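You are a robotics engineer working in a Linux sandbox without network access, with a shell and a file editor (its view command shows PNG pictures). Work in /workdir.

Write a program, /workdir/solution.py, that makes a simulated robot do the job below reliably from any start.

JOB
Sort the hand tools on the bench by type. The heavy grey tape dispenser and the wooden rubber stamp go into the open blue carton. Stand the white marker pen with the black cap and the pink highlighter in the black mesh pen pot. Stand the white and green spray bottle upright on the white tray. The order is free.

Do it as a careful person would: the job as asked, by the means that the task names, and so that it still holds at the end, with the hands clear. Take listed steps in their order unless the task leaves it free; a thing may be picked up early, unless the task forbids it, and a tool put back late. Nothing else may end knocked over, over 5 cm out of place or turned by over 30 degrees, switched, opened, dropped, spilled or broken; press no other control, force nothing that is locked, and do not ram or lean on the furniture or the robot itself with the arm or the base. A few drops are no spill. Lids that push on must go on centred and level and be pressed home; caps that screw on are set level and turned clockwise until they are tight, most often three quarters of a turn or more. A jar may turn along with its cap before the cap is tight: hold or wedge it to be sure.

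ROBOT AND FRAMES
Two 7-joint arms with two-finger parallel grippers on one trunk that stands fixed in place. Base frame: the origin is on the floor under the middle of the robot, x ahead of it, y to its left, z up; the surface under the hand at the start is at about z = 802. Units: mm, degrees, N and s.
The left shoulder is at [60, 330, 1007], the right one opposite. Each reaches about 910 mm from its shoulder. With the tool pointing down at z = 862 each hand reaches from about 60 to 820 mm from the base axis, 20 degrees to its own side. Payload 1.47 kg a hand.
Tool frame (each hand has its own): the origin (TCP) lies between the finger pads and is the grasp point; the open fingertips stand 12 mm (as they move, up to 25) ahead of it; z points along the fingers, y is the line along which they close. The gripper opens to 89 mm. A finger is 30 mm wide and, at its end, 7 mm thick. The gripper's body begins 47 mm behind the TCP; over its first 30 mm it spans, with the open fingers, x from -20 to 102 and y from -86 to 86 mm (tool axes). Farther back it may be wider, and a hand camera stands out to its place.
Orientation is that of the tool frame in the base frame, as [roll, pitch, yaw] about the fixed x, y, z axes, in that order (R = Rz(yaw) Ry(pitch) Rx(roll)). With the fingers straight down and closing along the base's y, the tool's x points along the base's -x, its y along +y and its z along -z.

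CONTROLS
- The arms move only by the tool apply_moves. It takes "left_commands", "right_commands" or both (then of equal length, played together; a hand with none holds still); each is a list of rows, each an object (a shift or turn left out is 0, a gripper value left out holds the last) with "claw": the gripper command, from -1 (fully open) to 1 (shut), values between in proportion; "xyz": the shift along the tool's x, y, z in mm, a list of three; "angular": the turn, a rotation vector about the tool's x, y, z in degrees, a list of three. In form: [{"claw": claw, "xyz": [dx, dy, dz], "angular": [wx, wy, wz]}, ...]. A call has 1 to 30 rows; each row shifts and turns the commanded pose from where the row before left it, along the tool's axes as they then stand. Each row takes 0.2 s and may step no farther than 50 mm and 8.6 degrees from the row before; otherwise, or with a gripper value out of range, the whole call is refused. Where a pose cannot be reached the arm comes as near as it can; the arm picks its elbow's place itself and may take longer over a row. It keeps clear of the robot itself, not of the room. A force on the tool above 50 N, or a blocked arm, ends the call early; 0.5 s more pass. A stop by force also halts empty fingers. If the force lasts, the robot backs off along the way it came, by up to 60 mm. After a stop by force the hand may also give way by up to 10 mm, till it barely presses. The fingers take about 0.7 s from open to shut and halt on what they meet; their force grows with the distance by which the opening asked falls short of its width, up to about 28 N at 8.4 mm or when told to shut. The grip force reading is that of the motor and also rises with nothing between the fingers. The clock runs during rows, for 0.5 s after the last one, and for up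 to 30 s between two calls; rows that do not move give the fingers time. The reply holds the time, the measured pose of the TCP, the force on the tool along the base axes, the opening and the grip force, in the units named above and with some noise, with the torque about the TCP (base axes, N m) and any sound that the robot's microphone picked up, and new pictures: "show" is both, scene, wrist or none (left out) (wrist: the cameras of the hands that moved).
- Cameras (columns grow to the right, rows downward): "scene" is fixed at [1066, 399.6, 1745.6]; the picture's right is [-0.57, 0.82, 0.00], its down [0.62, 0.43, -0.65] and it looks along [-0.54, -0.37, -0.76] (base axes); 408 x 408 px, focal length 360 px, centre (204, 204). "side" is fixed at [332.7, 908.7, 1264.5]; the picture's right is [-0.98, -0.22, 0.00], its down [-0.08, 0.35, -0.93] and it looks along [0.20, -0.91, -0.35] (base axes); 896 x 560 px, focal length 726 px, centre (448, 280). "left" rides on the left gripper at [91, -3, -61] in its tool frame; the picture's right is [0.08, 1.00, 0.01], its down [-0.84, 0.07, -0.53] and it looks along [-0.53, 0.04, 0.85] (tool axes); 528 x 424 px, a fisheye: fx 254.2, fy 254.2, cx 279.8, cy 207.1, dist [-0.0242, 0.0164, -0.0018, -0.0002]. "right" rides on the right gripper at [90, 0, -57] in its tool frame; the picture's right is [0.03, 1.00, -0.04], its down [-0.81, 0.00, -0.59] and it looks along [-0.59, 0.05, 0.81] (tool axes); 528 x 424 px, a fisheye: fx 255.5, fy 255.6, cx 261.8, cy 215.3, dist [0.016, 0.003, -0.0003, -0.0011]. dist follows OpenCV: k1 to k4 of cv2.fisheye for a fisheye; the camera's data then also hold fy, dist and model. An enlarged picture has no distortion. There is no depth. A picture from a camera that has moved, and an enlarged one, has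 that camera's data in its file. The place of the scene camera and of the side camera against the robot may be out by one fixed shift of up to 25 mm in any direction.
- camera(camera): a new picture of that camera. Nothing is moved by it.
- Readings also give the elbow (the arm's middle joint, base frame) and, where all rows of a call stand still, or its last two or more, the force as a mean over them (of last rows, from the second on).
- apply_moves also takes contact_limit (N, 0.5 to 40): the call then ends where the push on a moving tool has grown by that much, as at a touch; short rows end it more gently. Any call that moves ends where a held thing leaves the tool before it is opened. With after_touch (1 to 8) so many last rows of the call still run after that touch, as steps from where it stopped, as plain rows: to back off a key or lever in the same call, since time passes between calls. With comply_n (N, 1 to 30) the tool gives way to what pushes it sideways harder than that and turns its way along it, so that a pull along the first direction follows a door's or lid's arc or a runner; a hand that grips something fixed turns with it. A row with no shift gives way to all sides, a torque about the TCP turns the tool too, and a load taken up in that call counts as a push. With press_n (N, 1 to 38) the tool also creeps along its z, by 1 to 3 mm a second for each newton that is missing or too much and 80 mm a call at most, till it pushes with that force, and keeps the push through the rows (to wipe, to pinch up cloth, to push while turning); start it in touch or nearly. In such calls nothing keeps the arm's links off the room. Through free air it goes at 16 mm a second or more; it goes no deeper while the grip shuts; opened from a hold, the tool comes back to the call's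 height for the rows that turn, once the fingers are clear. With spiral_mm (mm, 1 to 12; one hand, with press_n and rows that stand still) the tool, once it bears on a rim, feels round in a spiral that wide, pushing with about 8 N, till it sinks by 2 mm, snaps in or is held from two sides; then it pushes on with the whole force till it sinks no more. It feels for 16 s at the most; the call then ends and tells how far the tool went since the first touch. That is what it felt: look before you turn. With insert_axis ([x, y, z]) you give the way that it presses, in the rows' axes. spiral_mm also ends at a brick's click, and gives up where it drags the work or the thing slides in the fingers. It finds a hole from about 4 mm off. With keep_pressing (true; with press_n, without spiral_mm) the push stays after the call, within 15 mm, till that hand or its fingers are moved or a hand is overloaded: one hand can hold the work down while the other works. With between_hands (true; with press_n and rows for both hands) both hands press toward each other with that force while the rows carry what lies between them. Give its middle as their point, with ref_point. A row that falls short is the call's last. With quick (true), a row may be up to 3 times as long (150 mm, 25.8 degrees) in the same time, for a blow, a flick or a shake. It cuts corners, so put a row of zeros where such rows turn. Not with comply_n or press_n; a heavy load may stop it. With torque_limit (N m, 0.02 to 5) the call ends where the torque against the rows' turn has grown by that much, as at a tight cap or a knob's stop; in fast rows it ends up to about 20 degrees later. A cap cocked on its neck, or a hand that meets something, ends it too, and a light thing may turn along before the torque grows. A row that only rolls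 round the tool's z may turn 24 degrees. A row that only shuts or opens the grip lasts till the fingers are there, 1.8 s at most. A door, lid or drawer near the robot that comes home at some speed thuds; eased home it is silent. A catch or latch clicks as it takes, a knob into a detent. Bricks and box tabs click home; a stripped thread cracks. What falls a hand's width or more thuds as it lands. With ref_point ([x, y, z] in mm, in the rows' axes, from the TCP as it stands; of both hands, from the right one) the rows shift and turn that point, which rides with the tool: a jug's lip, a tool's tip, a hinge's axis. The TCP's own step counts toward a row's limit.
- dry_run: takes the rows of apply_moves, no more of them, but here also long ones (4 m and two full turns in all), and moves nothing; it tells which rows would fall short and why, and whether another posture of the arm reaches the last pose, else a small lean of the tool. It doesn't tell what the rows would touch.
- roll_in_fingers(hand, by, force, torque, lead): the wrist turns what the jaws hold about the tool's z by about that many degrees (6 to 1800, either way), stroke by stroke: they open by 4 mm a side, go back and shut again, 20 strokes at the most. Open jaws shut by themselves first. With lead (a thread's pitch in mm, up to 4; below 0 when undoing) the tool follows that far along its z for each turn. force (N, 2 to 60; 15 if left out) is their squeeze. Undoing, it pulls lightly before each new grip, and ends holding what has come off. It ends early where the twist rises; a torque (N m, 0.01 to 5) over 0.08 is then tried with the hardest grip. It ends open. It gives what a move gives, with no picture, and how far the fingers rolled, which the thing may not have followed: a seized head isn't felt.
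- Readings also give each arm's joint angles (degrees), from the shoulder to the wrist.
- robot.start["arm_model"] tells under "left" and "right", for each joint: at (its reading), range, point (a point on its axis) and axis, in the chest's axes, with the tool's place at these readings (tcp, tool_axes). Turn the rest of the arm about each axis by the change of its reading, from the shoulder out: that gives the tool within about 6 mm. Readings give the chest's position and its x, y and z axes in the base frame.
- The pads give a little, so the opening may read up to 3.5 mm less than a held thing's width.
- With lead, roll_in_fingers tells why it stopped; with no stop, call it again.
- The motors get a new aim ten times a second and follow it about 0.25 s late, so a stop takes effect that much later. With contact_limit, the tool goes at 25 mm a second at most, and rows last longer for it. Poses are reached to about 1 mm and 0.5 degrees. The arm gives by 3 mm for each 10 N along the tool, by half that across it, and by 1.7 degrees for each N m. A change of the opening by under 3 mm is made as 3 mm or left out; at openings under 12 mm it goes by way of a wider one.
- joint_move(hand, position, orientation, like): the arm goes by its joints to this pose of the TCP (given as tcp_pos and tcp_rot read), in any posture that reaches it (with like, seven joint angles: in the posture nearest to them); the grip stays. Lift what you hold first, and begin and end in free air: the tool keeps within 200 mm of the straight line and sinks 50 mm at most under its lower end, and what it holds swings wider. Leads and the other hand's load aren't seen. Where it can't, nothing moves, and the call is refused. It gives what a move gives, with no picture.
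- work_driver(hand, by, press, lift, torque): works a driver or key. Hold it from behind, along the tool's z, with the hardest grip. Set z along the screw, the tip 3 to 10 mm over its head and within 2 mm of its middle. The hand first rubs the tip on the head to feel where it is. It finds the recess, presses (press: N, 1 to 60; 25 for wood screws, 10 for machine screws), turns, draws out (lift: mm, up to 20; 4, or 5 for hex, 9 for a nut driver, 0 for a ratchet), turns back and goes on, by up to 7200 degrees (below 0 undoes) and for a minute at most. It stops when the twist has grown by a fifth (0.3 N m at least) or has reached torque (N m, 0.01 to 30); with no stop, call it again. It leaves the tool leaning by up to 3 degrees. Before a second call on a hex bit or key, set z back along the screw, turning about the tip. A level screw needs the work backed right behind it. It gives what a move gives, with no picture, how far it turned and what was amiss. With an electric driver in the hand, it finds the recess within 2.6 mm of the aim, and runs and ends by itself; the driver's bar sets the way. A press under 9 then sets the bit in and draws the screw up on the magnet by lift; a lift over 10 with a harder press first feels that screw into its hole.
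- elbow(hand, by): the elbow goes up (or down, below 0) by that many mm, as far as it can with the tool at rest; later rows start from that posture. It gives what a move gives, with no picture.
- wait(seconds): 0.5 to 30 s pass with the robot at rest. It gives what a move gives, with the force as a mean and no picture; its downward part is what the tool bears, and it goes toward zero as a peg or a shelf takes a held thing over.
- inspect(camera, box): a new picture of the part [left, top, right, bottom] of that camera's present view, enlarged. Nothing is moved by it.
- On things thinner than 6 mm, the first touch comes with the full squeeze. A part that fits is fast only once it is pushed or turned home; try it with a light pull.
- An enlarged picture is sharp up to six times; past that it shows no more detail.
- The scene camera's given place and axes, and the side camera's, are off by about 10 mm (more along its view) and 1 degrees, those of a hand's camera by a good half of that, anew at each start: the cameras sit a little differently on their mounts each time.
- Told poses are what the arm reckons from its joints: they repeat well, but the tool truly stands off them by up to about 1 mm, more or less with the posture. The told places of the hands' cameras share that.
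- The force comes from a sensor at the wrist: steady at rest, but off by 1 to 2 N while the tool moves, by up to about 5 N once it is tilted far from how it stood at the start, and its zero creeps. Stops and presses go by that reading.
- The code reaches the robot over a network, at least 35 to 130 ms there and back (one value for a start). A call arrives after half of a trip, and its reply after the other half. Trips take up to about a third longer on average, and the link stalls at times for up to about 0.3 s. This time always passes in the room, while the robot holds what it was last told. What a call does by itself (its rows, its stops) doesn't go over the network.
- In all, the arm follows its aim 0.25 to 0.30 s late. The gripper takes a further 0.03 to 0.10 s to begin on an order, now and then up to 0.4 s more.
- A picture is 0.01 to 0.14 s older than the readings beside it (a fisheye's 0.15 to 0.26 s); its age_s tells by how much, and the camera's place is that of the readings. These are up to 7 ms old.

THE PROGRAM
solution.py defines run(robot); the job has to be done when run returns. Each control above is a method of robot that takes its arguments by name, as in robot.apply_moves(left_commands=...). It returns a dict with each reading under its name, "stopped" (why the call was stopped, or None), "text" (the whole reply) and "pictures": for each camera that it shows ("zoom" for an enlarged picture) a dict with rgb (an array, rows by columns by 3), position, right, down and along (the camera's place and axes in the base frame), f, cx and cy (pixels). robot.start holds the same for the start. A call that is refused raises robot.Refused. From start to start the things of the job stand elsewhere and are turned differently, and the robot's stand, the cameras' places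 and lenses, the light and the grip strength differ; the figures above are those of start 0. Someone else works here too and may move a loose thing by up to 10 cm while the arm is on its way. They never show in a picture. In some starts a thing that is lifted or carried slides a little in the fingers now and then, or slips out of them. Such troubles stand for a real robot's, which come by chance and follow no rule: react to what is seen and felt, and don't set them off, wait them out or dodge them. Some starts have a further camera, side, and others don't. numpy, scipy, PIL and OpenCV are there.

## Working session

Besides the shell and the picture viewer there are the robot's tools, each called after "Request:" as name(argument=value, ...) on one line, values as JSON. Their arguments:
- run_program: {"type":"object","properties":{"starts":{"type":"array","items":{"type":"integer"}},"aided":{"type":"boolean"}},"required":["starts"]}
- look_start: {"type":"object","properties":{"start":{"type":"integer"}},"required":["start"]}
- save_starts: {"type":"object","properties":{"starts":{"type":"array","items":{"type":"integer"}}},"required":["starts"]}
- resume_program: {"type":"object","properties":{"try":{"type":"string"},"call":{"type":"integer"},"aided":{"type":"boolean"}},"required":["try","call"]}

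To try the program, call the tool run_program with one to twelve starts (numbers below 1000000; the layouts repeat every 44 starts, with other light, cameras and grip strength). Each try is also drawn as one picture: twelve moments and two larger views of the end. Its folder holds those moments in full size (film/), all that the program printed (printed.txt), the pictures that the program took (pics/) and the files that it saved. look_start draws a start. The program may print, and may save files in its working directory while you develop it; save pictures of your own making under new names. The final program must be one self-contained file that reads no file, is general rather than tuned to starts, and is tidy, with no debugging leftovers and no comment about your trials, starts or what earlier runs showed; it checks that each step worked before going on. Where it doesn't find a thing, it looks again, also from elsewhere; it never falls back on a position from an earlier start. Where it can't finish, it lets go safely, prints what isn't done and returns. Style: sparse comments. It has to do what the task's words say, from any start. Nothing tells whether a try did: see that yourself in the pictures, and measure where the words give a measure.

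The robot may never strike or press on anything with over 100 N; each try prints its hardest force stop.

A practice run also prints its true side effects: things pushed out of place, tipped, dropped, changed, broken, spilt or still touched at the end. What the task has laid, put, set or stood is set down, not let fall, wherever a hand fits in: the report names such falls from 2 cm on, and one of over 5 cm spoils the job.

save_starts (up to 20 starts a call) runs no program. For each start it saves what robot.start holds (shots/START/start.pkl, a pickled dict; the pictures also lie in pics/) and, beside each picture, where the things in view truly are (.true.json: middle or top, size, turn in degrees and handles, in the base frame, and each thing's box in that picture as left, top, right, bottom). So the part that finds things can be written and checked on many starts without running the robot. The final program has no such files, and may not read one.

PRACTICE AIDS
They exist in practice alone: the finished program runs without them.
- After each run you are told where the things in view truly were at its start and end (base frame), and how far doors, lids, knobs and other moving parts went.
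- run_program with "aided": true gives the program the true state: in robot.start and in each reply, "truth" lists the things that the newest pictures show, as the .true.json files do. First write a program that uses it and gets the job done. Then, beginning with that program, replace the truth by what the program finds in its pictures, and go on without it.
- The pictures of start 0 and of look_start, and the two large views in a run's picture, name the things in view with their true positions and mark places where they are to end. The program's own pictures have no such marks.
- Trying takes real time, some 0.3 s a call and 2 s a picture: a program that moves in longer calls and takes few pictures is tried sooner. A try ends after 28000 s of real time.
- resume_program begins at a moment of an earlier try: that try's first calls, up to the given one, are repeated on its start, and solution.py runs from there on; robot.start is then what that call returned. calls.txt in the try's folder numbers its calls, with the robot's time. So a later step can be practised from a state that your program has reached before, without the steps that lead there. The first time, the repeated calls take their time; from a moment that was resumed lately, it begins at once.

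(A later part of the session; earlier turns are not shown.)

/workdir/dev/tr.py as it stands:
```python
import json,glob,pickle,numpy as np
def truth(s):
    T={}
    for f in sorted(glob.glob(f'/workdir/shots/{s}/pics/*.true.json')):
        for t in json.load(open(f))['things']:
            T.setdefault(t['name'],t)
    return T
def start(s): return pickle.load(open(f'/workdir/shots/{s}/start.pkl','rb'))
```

```bash
cd /workdir/dev; python3 -c "
from tr import *
N=['tape dispenser','rubber stamp','marker pen','highlighter','spray bottle','display carton','pen pot','weighing tray']
for s in list(range(46)):
    T=truth(s); o=f'{s:2d} '
    for n in N:
        t=T.get(n)
        if t:
            c=t.get('centre',t.get('top')); o+=f\"|{c[0]:.0f},{c[1]:.0f},{t['yaw']:.0f}\"+('' if not t.get('tilt') else f\"T{t['tilt']}\")
        else: o+='|-'
    print(o, T['pen pot']['foot_top_z'][0])
for n in N:
    S=np.array([truth(s)[n]['size'] for s in range(60) if n in truth(s)]);C=np.array([truth(s)[n].get('centre',truth(s)[n].get('top')) for s in range(60) if n in truth(s)])
    print(n,S.min(0),S.max(0),C.min(0),C.max(0))
"
```

```text
 0 |558,368,124|459,-218,-84|358,-321,90|533,-100,-158|419,-412,76|790,172,0|736,-101,126|705,-339,88 802.0
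 1 |393,400,-127|417,63,-32|563,-46,-84|528,90,159|637,-248,-160|668,387,81|704,188,-88|746,-1,-88 805.0
 2 |423,324,-100|458,-95,-16|485,-13,-23|480,-207,-104|520,-412,73|716,276,-89|716,-9,-157|726,-277,-100 805.0
 3 |509,388,163|389,51,101|422,-63,180|524,-62,-105|505,-256,-82|844,271,84|666,63,-7|753,-291,161 807.0
 4 |502,432,-155|397,121,-126|464,-46,157|532,94,154|450,-328,95|704,245,-75|695,-89,-26|701,-322,-174 806.0
 5 |492,384,43|440,163,-125|596,51,-39|541,-121,106|656,-280,-93|744,363,-86|777,201,-155|851,-190,-81 803.0
 6 |414,595,145|532,248,167|456,91,102|515,-13,4|492,-315,32|695,386,-97|742,204,-180|758,-66,-85 795.0
 7 |463,533,82|516,156,-2|449,59,-118|641,172,-8|426,-157,113|657,332,101|785,176,79|663,-127,178 799.0
 8 |535,563,86|576,216,29|421,81,-21|539,105,69|450,-133,-27|718,385,-105|772,195,13|760,-92,170 807.0
 9 |528,402,147|359,85,15|455,-30,65|616,-97,-90|507,-289,-141|668,230,-82|861,79,-71|924,-189,-150 806.0
10 |417,383,144|441,-207,-70|441,-85,-124|680,-11,2|544,-78,-77|713,306,-17|543,154,177|830,-184,2 804.0
11 |457,105,140|554,-11,0|502,-143,-51|626,-90,-89|470,-441,-12|663,317,86|722,10,-159|813,-286,-79 806.0
12 |476,253,-142|593,-6,-100|485,-123,103|658,-92,11|526,-494,-79|736,283,-110|864,-27,-78|742,-330,103 793.0
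13 |528,440,154|485,23,28|629,-91,-109|524,216,-16|582,-260,-59|772,308,-101|728,150,-77|820,-174,-102 803.0
14 |598,337,168|535,19,-62|447,-201,129|596,-81,-21|456,-530,71|821,179,-10|830,-79,137|828,-332,81 795.0
15 |440,449,-39|395,133,-111|570,52,-102|463,24,-105|428,-362,72|754,289,-125|679,82,-168|710,-221,-165 794.0
16 |433,409,-88|484,96,-7|458,13,158|566,-116,41|548,-259,150|655,413,-99|814,197,100|785,11,-179 809.0
17 |562,476,166|535,19,21|600,-82,-3|423,1,95|571,-193,-18|764,298,-90|681,124,46|832,-123,-87 809.0
18 |464,345,73|475,-67,-147|407,-214,-123|553,-184,-109|534,-481,155|690,157,-3|704,-57,105|823,-353,13 790.0
19 |587,546,137|414,253,57|523,94,171|584,-3,-177|531,-252,-83|711,313,103|716,65,165|852,-187,179 800.0
20 |417,363,101|446,232,-4|424,-19,18|522,-171,92|408,-244,119|752,171,-89|645,-60,-43|682,-313,75 801.0
21 |577,50,-167|367,-9,134|501,-94,67|522,-207,-18|445,-398,108|682,304,81|762,28,-173|845,-239,96 799.0
22 |527,501,69|446,-69,25|426,66,-133|489,303,-72|375,-226,-173|715,324,-97|805,129,-93|620,-188,93 798.0
23 |417,293,81|479,-5,67|391,-32,-81|506,-82,159|520,-415,-7|624,230,-80|689,66,1|718,-169,-95 800.0
24 |346,71,91|455,49,126|525,-87,33|558,-273,143|480,-536,-96|584,273,0|683,48,100|792,-276,-4 795.0
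25 |472,330,-84|445,41,109|516,67,-75|745,-231,77|485,-264,-31|663,307,-84|711,55,46|998,-234,11 808.0
26 |551,196,-111|509,-61,12|492,-187,86|400,-73,-91|476,-441,-65|726,171,162|864,-45,-97|711,-333,90 792.0
27 |447,289,108|422,-124,-166|359,-318,-91|438,127,-169|497,-363,-55|671,217,92|787,-19,-31|846,-316,152 802.0
28 |407,438,-101|532,166,-79|364,-89,-93|455,251,99|383,78,15|721,361,-87|631,142,-145|718,-101,-110 794.0
29 |439,275,105|442,76,-44|409,-140,45|555,-168,-136|571,-470,-13|724,246,-86|561,24,38|779,-235,-102 800.0
30 |418,530,140|456,3,38|479,-143,41|553,40,110|655,-286,64|627,313,-90|746,150,-86|794,-37,-86 793.0
31 |400,455,91|481,57,179|527,-87,-66|665,-77,-58|554,-247,-98|722,233,119|794,3,1|765,-297,-89 790.0
32 |447,418,79|490,229,-88|552,-105,28|566,138,-112|450,-219,-82|764,248,88|749,47,82|751,-265,-89 806.0
33 |226,592,-148|274,338,-60|393,202,-28|497,523,-176|482,270,-44|521,790,53|716,563,115|957,345,-144 798.0
34 |416,400,86|414,-31,-123|451,-202,-23|519,-48,-155|503,-492,-19|796,255,-19|774,26,-173|821,-315,25 797.0
35 |428,208,-155|359,-13,74|537,47,16|431,-138,138|468,-363,-55|710,239,-68|718,47,127|722,-258,-8 791.0
36 |467,317,-5|417,153,-23|569,-23,-90|581,-170,-66|445,-410,78|734,221,64|744,-12,-92|821,-294,22 798.0
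37 |536,438,-97|458,-116,75|531,-200,-132|565,-65,48|410,-340,50|809,188,-32|577,80,-156|801,-127,-175 809.0
38 |434,314,86|546,173,-173|435,41,-176|545,-34,101|573,-377,-82|685,345,-83|772,159,-159|759,-158,-104 809.0
39 |469,159,83|626,-56,68|607,-265,58|586,-153,-178|462,-423,-80|697,234,156|801,-42,55|782,-270,-95 792.0
40 |451,403,-17|417,147,90|413,-120,-85|545,-50,-50|510,-218,10|779,234,73|757,45,-16|725,-164,-97 793.0
41 |351,447,16|356,289,84|359,-286,-60|664,-103,154|439,-169,164|583,245,-79|581,23,-10|767,-321,-172 810.0
42 |499,260,-43|508,-32,16|470,-174,28|619,-142,-98|451,-484,-118|742,248,-171|707,18,-74|810,-220,102 794.0
43 |509,324,28|591,-101,90|458,-272,-24|576,53,-75|441,-491,-44|768,177,87|684,-116,-68|775,-324,-172 798.0
44 |558,368,124|459,-218,-84|358,-321,90|533,-100,-158|419,-412,76|790,172,0|736,-101,126|705,-339,88 802.0
45 |393,400,-127|417,63,-32|563,-46,-84|528,90,159|637,-248,-160|668,387,81|704,188,-88|746,-1,-88 805.0
tape dispenser [150.  58.  72.] [150.  58.  72.] [226.  50. 826.] [598. 595. 846.]
rubber stamp [62. 32. 78.] [62. 32. 78.] [ 274. -218.  829.] [626. 338. 849.]
marker pen [135.  20.  18.] [135.  20.  18.] [ 358. -321.  799.] [629. 202. 819.]
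highlighter [122.  17.  17.] [122.  17.  17.] [ 400. -273.  799.] [745. 523. 818.]
spray bottle [111.  58. 270.] [111.  58. 270.] [ 375. -536.  925.] [656. 270. 944.]
display carton [200. 280. 110.] [200. 280. 110.] [521. 157. 845.] [844. 790. 865.]
pen pot [80. 80. 98.] [80. 80. 98.] [ 543. -116.  839.] [864. 563. 859.]
weighing tray [290. 216.] [290. 216.] [ 620. -353.  793.] [998. 345. 813.]
```

View /workdir/dev/sc0.png

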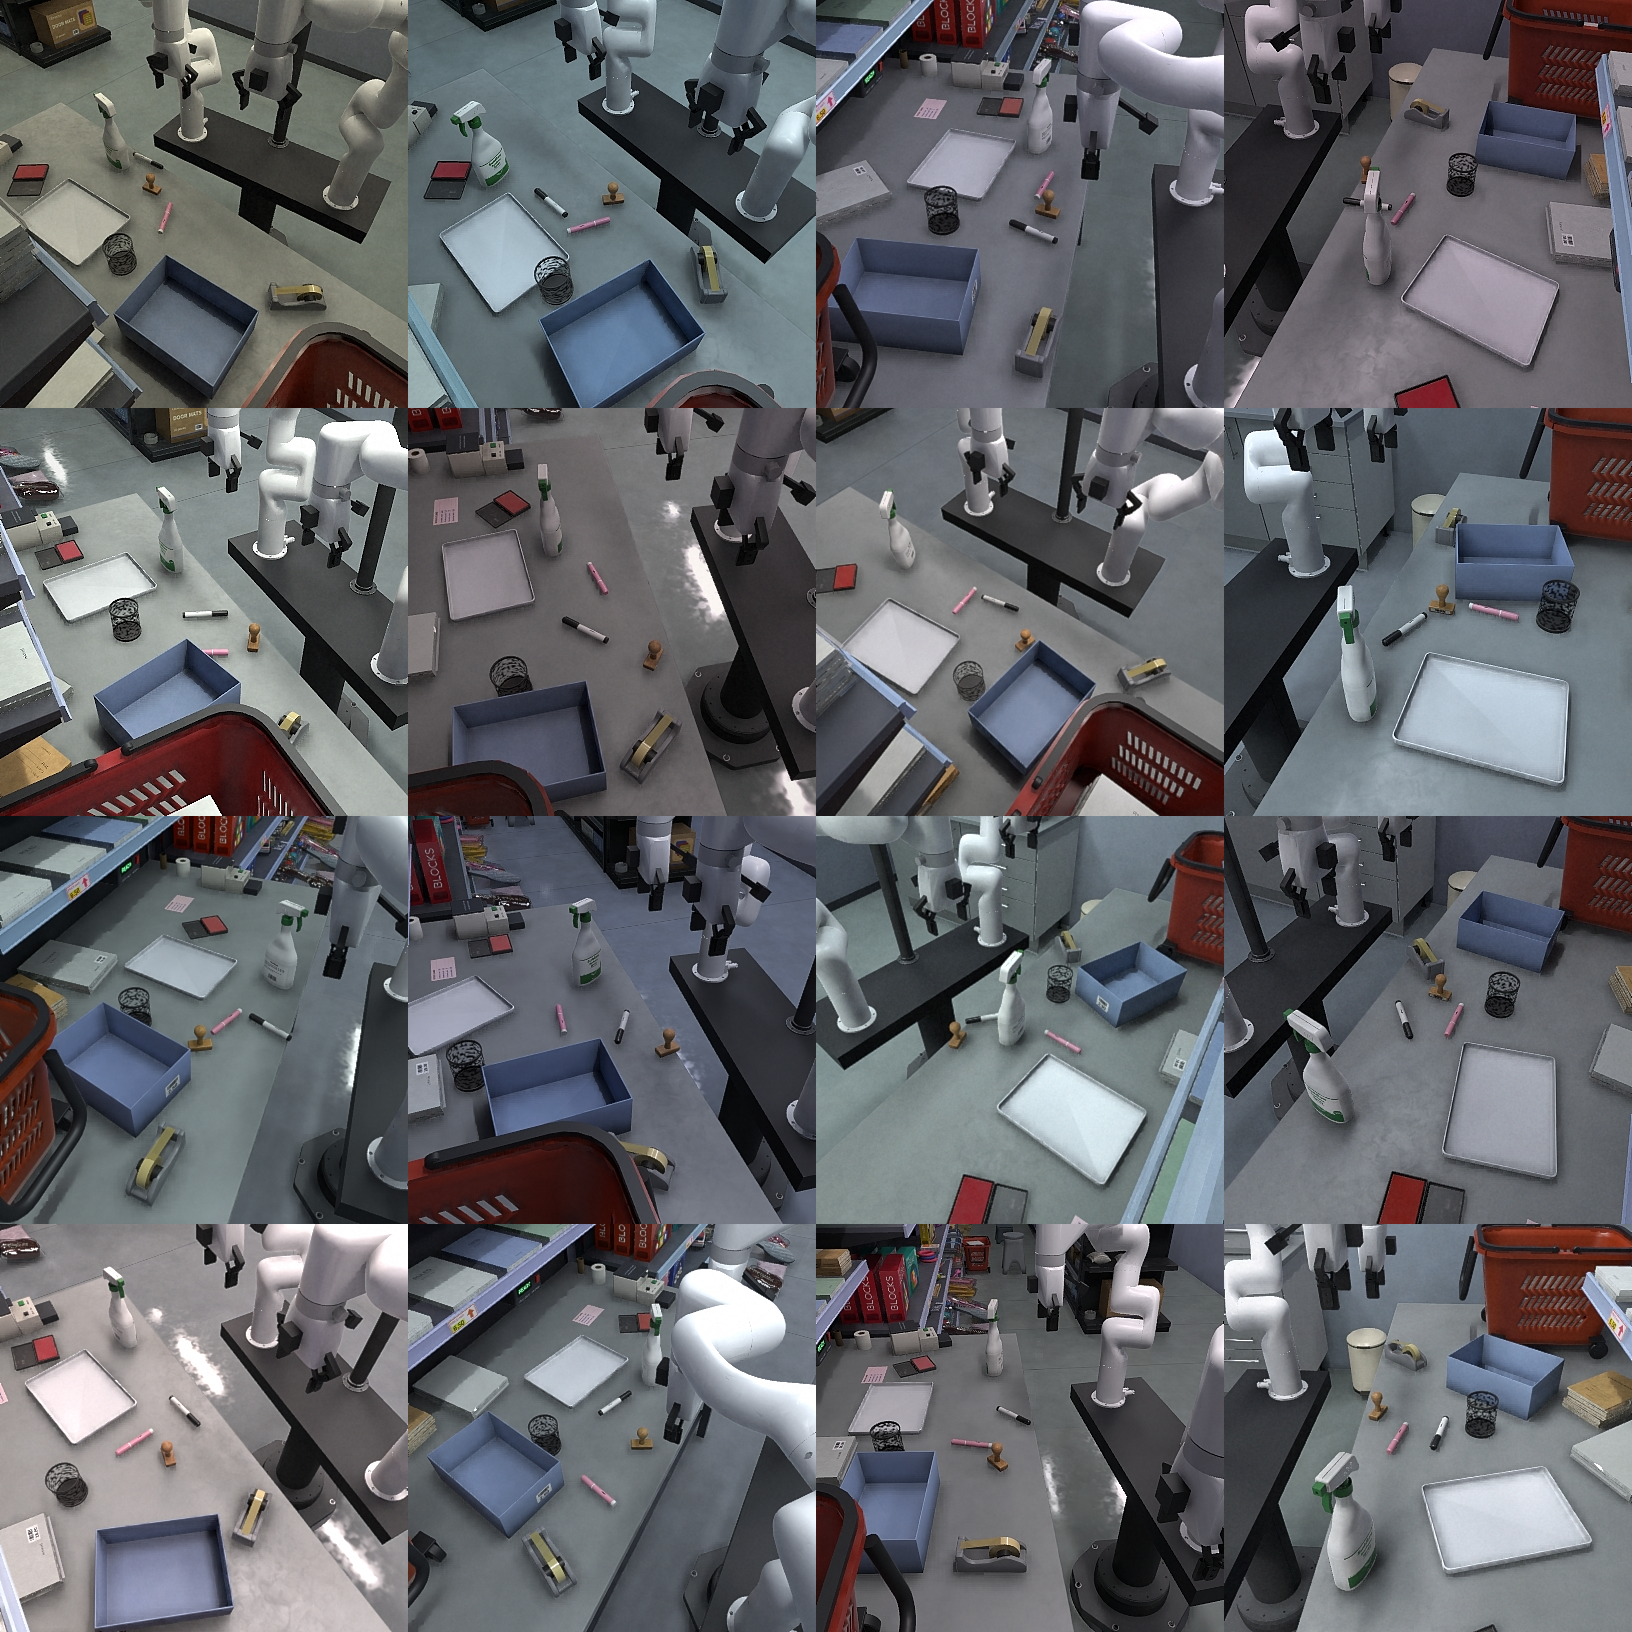

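```bash
cd /workdir/dev; python3 -c "
from tr import *
import cv2
ims=[]
for s in [1,9,10,25,33,14]:
    d=start(s); ims+= [d['pictures']['right']['rgb'],d['pictures']['left']['rgb']]
M=np.vstack([np.hstack(ims[i*4:i*4+4]) for i in range(3)])
cv2.imwrite('a.png',M[:,:,::-1])
ims=[start(s)['pictures']['side']['rgb'] for s in [33,25,9,8]]
M=np.vstack([np.hstack(ims[i*2:i*2+2]) for i in range(2)])
cv2.imwrite('b.png',M[:,:,::-1])
"
```

```text
(no output)
```

View /workdir/dev/a.png

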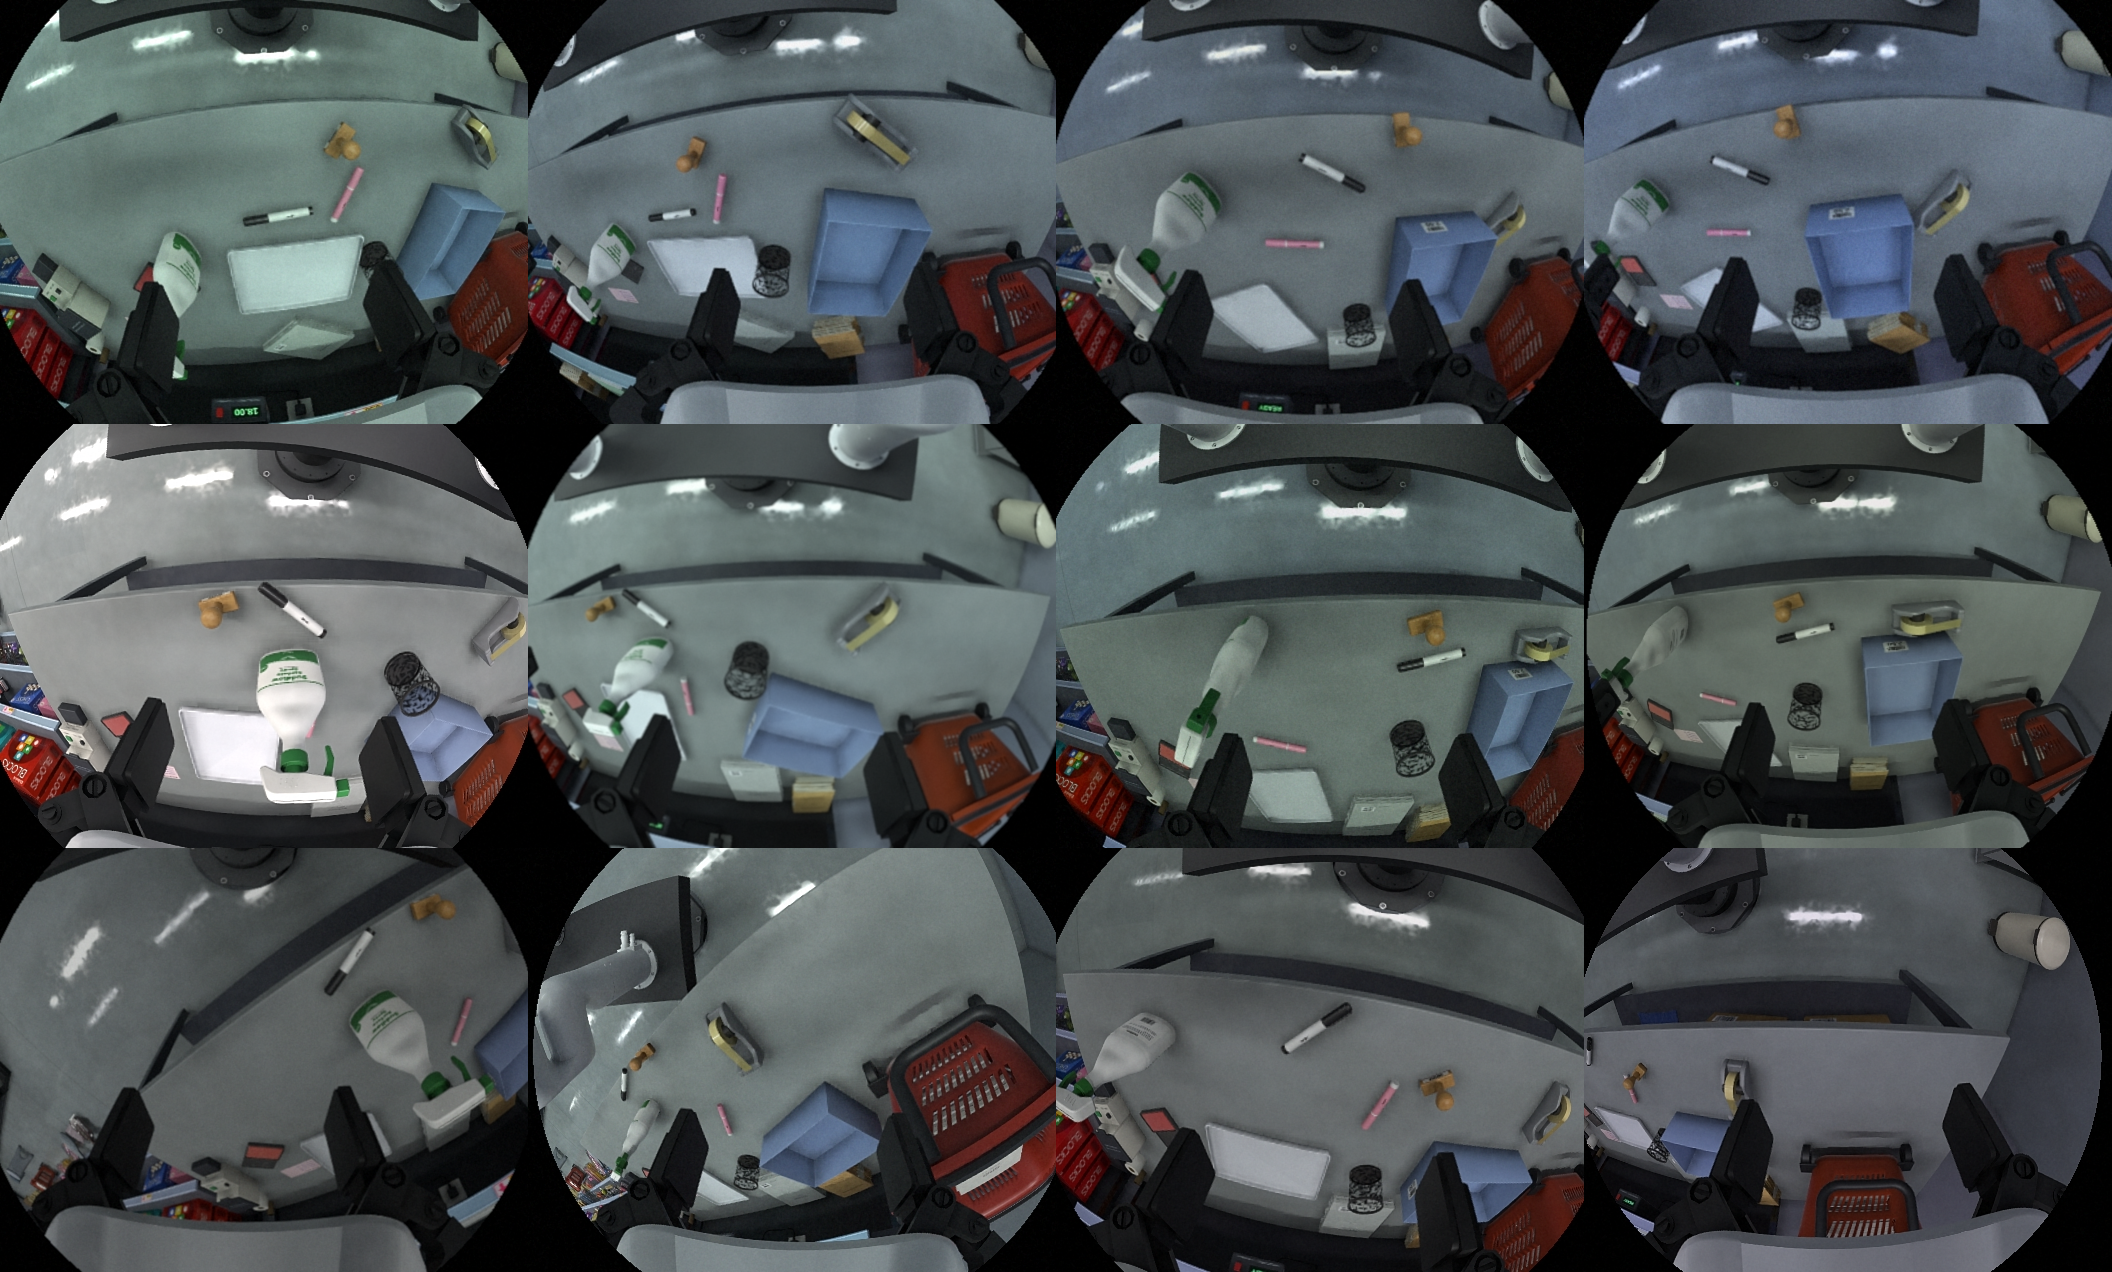

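View /workdir/dev/b.png

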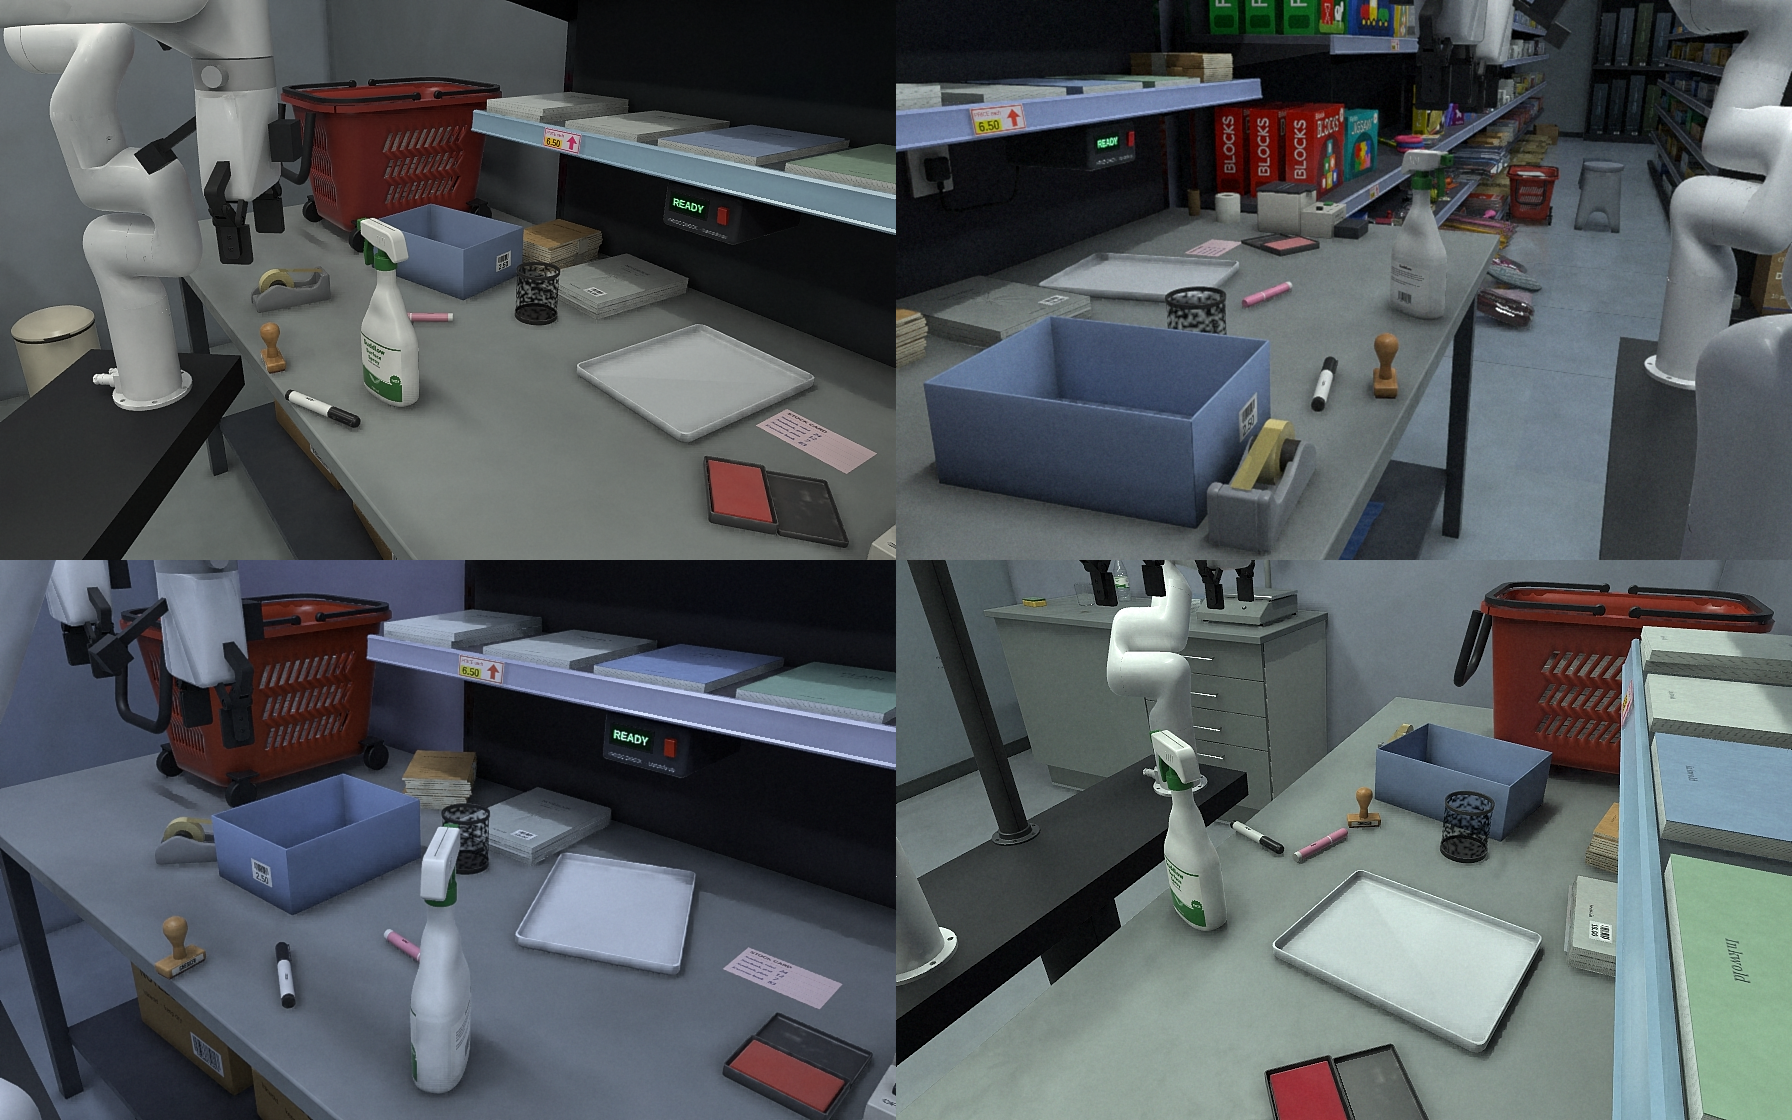

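```bash
cd /workdir; which gcc g++ cc; python3 -V; python3 -c "import matplotlib" ; python3 -c "import numba"; 
cat > dev/base0.py <<'E'
import numpy as np, cv2, pickle, time
from scipy.spatial.transform import Rotation as Rot
def unit(v): v=np.asarray(v,float); return v/np.linalg.norm(v)
def rv(v): return Rot.from_rotvec(v).as_matrix()
def tool(az,tilt,spin=0):
    # camera outward at spin 0
    return Rot.from_euler('z',az,degrees=True).as_matrix()@Rot.from_euler('y',-tilt,degrees=True).as_matrix()@np.diag([1.,-1,-1])@Rot.from_euler('z',spin,degrees=True).as_matrix()
class B:
    def __init__(s,robot): s.r=robot; s.last=robot.start; s.n=0
    def pose(s,h): return np.array(s.last[h+'_tcp_pos']),Rot.from_euler('xyz',s.last[h+'_tcp_rot'],degrees=True).as_matrix()
    def rows(s,h,p,R,step=40,ang=8,claw=None):
        p0,R0=s.pose(h); w=Rot.from_matrix(R0.T@R).as_rotvec(); p=np.array(p,float)
        n=int(max(1,np.ceil(np.linalg.norm(p-p0)/step),np.ceil(np.degrees(np.linalg.norm(w))/ang)))
        out=[]
        for i in range(n):
            Ri=R0@rv(w*i/n); r={'xyz':(Ri.T@(p-p0)/n).tolist(),'angular':np.degrees(w/n).tolist()}
            if claw is not None: r['claw']=claw
            out.append(r)
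        return out
    def play(s,h,rows,**k):
        for i in range(0,len(rows),30):
            s.last=s.r.apply_moves(**{h+'_commands':rows[i:i+30]},**k)
            if s.last['stopped']: print('STOP',s.last['stopped']); break
        return s.last
    def go(s,h,p,R,step=40,ang=8,claw=None,**k):
        s.play(h,s.rows(h,p,R,step,ang,claw),**k); s.say(h,p); return s.last
    def say(s,h,p=None):
        l=s.last; print(h,'t',l['clock'],'aim',None if p is None else np.round(p,1),'at',l[h+'_tcp_pos'],l[h+'_tcp_rot'],'q',l[h+'_joint angles'],'F',l[h+'_force'],l[h+'_torque'],'w',l[h+'_grip_width'],l[h+'_grip_force'])
    def jm(s,h,p,R,like=None):
        k={} if like is None else {'like':list(map(float,like))}
        try: s.last=s.r.joint_move(hand=h,position=list(map(float,p)),orientation=Rot.from_matrix(R).as_euler('xyz',degrees=True).tolist(),**k); s.say(h,p); return True
        except s.r.Refused as e: print('REFUSED',e); return False
    def keep(s,name,rep):
        d={k:v for k,v in rep.items()}; pickle.dump(d,open(f'{s.n:03d}_{name}.pkl','wb')); s.n+=1; return rep
def project(c,P):
    P=np.asarray(P,float)-c['position']; x,y,z=P@c['right'],P@c['down'],P@c['along']
    if 'dist' in c:
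        r=np.hypot(x,y)+1e-9; t=np.arctan2(r,z); k=c['dist']; d=t*(1+k[0]*t**2+k[1]*t**4+k[2]*t**6+k[3]*t**8)
        return np.stack([c['cx']+c['f']*d*x/r,c['cy']+c['fy']*d*y/r],-1)
    return np.stack([c['cx']+c['f']*x/z,c['cy']+c.get('fy',c['f'])*y/z],-1)
E
cat dev/base0.py > solution.py; cat >> solution.py <<'E'
def run(robot):
    b=B(robot)
    print([k for k in dir(robot) if not k.startswith('_')])
    r=robot.dry_run(left_commands=[{'xyz':[-100,0,0]},{'xyz':[-600,0,0]}]); print({k:v for k,v in r.items() if k!='pictures'})
    r=robot.dry_run(left_commands=[{'xyz':[-10,0,0]}]); print({k:v for k,v in r.items() if k!='pictures'})
    r=robot.dry_run(left_commands=[{'angular':[0,0,90]}]); print(r['text'])
    r=robot.dry_run(left_commands=[{'angular':[0,0,-90]}]); print(r['text'])
    r=robot.dry_run(left_commands=[{'xyz':[0,-300,50]}]); print(r['text'])
    b.jm('left',[420,330,1200],tool(0,30),[0,-20,0,80,0,70,0]); print(b.last['text'])
    b.jm('right',[420,-250,1200],tool(10,30),[0,-20,0,80,0,70,0])
    b.keep('l',robot.camera(camera='left')); b.keep('r',robot.camera(camera='right'))
    z=b.keep('z',robot.inspect(camera='left',box=[180,110,380,310])); print(z['text'],{k:(v.shape if k=='rgb' else v) for k,v in z['pictures']['zoom'].items()})
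    z=b.keep('z',robot.inspect(camera='left',box=[60,10,500,400])); print({k:(v.shape if k=='rgb' else v) for k,v in z['pictures']['zoom'].items()})
    z=b.keep('z',robot.inspect(camera='left',box=[60,100,160,160])); print({k:(v.shape if k=='rgb' else v) for k,v in z['pictures']['zoom'].items()})
    side=robot.start['pictures']['side']
    for spin,claw in [(0,-1),(0,1),(90,1),(90,0.6),(90,-0.3),(90,-1)]:
        p=np.array([440,300,1180.])
        b.go('left',p,tool(10,0,spin),claw=claw); b.play('left',[{'claw':claw}]); b.say('left')
        u=project(side,p+[20,0,110]); b.keep(f'hand{spin}',robot.inspect(camera='side',box=[int(u[0]-180),max(0,int(u[1]-180)),int(u[0]+180),int(u[1]+180)]))
    for spin,claw in [(0,-1),(0,1),(90,1),(90,0.6),(90,-0.3),(90,-1)]:
        p=np.array([440,300,1000.])
        b.go('left',p,tool(10,0,spin) if 0 else Rot.from_euler('z',10,degrees=True).as_matrix()@Rot.from_euler('x',20,degrees=True).as_matrix()@tool(0,0,spin),claw=claw); b.play('left',[{'claw':claw}]); b.say('left')
        u=project(side,p+[20,-35,100]); b.keep(f'hand{spin}',robot.inspect(camera='side',box=[int(u[0]-170),max(0,int(u[1]-170)),int(u[0]+170),int(u[1]+170)]))
    b.keep('side',robot.camera(camera='side'))
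E
```

```text
Python 3.13.15which: no gcc in (/usr/local/sbin:/usr/local/bin:/usr/sbin:/usr/bin:/sbin:/bin)
which: no g++ in (/usr/local/sbin:/usr/local/bin:/usr/sbin:/usr/bin:/sbin:/bin)
which: no cc in (/usr/local/sbin:/usr/local/bin:/usr/sbin:/usr/bin:/sbin:/bin)
Traceback (most recent call last):
  File "<string>", line 1, in <module>
    import matplotlib
ModuleNotFoundError: No module named 'matplotlib'
Traceback (most recent call last):
  File "<string>", line 1, in <module>
    import numba
ModuleNotFoundError: No module named 'numba'
```

Request:
run_program(starts=[0], aided=true)

```text
start 0: the program ran to its end; ended at 40 s after 49 calls; force stops 0; side effects: none; picture: runs/004_start0/film.png
truly, at the start (base frame, mm): tape dispenser middle [558.0, 368.0, 838.0], turned 124.0 degrees; display carton middle [790.0, 172.0, 857.0], turned 0.0 degrees; rubber stamp middle [459.0, -218.0, 841.0], turned -84.0 degrees; spray bottle middle [419.0, -412.0, 937.0], turned 76.0 degrees; weighing tray top [705.0, -339.0, 805.0], turned 88.0 degrees; marker pen middle [358.0, -321.0, 811.0], turned 90.0 degrees; pen pot middle [736.0, -101.0, 851.0], turned 126.0 degrees; highlighter middle [533.0, -100.0, 810.0], turned -158.0 degrees; spray bottle trigger middle [411.0, -447.0, 1027.0], turned to -0.0 degrees (shut 0.0, open 20.0)
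truly, at the end (base frame, mm): tape dispenser middle [558.0, 368.0, 838.0], turned 124.0 degrees; display carton middle [790.0, 172.0, 857.0], turned 0.0 degrees; rubber stamp middle [459.0, -218.0, 841.0], turned -84.0 degrees; spray bottle middle [419.0, -412.0, 937.0], turned 76.0 degrees; weighing tray top [705.0, -339.0, 805.0], turned 88.0 degrees; marker pen middle [358.0, -321.0, 811.0], turned 90.0 degrees; pen pot middle [736.0, -101.0, 851.0], turned 126.0 degrees; highlighter middle [533.0, -100.0, 810.0], turned -158.0 degrees; spray bottle trigger middle [411.0, -447.0, 1027.0], turned to -0.0 degrees (shut 0.0, open 20.0); bench basket pull handle middle [732.0, 595.0, 1027.0], turned to -0.0 degrees (shut 0.0, open 140.0); bench basket front left wheel middle [819.0, 436.0, 833.0], turned to 0.0 degrees (shut 0.0, open 360.0)
truly, parts that move: spray bottle trigger turns from 0 (shut) to 20 (open) degrees: -0 at the start, -0 to -0 on the way, -0 at the end; bench basket pull handle turns from 0 (shut) to 140 (open) degrees: -0 at the start, -0 to -0 on the way, -0 at the end; bench basket front left wheel turns from 0 (shut) to 360 (open) degrees: 0 at the start, 0 to 0 on the way, 0 at the end
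16.0, 100.4, -59.9] F [0.1, 0.1, 0.0] [-0.01, 0.02, 0.0] w 58.1 0.2
left t 21.9 aim [ 440.  300. 1180.] at [439.6, 299.6, 1180.0] [179.8, -0.6, -79.9] q [64.1, -23.2, -43.6, 96.4, -15.4, 100.3, -59.9] F [0.1, 0.0, -0.1] [0.01, 0.02, -0.01] w 88.7 0.1
left t 22.8 aim None at [439.7, 299.6, 1180.0] [179.8, -0.6, -79.9] q [64.1, -23.2, -43.6, 96.4, -15.4, 100.3, -59.9] F [0.1, 0.0, -0.1] [0.0, 0.01, -0.01] w 88.7 0.3
left t 25.9 aim [ 440.  300. 1000.] at [440.6, 300.8, 1000.2] [-159.8, -0.2, 9.6] q [43.4, -13.6, -25.6, 124.3, -24.1, 79.0, 35.5] F [0.3, -0.2, 0.2] [0.03, 0.03, 0.01] w 88.7 0.0
left t 26.7 aim None at [440.4, 300.8, 1000.2] [-159.8, -0.2, 9.6] q [43.4, -13.6, -25.6, 124.3, -24.1, 79.1, 35.6] F [0.1, -0.2, 0.3] [0.03, 0.01, 0.0] w 88.7 0.1
left t 28.2 aim [ 440.  300. 1000.] at [440.4, 299.8, 1000.2] [-159.9, 0.1, 10.2] q [43.4, -13.2, -25.6, 123.9, -23.5, 79.4, 35.7] F [0.3, -0.5, 0.0] [0.08, 0.04, 0.01] w 0.0 18.9
left t 29.0 aim None at [440.4, 299.8, 1000.2] [-159.9, 0.1, 10.2] q [43.4, -13.2, -25.6, 123.9, -23.5, 79.4, 35.7] F [0.1, -0.3, 0.2] [0.06, 0.01, 0.0] w 0.0 18.3
left t 32.1 aim [ 440.  300. 1000.] at [439.4, 300.0, 999.9] [-180.0, 19.7, -80.1] q [53.5, -15.2, -34.7, 124.2, -25.9, 80.1, -52.4] F [0.3, -0.2, 0.1] [0.02, 0.04, 0.01] w 0.0 19.3
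left t 32.9 aim None at [439.4, 300.0, 999.9] [-179.9, 19.7, -79.9] q [53.5, -15.2, -34.6, 124.2, -25.9, 80.2, -52.2] F [0.3, -0.1, 0.2] [0.01, 0.04, 0.02] w 0.0 18.8
left t 34.4 aim [ 440.  300. 1000.] at [440.6, 299.6, 999.8] [179.9, 20.1, -80.0] q [53.6, -14.5, -34.7, 123.6, -25.7, 80.4, -52.4] F [0.4, 0.2, -0.1] [-0.02, 0.06, 0.02] w 18.0 0.1
left t 35.2 aim None at [440.6, 299.6, 999.7] [179.8, 20.1, -80.0] q [53.6, -14.5, -34.7, 123.6, -25.7, 80.4, -52.4] F [0.3, 0.2, 0.0] [-0.03, 0.04, 0.02] w 18.0 0.0
left t 36.7 aim [ 440.  300. 1000.] at [440.1, 300.6, 999.7] [179.8, 20.1, -80.0] q [53.5, -14.7, -34.7, 123.8, -25.8, 80.4, -52.4] F [0.3, 0.0, -0.2] [0.01, 0.04, 0.02] w 58.1 0.0
left t 37.5 aim None at [440.1, 300.6, 999.7] [179.8, 20.1, -80.0] q [53.5, -14.6, -34.7, 123.8, -25.8, 80.4, -52.4] F [0.3, 0.2, 0.0] [-0.01, 0.05, 0.02] w 58.1 0.0
left t 39.0 aim [ 440.  300. 1000.] at [439.6, 299.1, 1001.0] [-179.5, 19.9, -80.3] q [53.5, -15.5, -34.3, 124.4, -26.4, 80.1, -52.1] F [0.1, -0.5, -0.3] [0.09, 0.01, 0.0] w 88.7 0.0
left t 39.8 aim None at [439.6, 299.1, 1000.9] [-179.5, 19.9, -80.3] q [53.5, -15.5, -34.3, 124.4, -26.4, 80.1, -52.1] F [0.0, -0.5, -0.3] [0.1, 0.01, 0.0] w 88.7 0.1
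```

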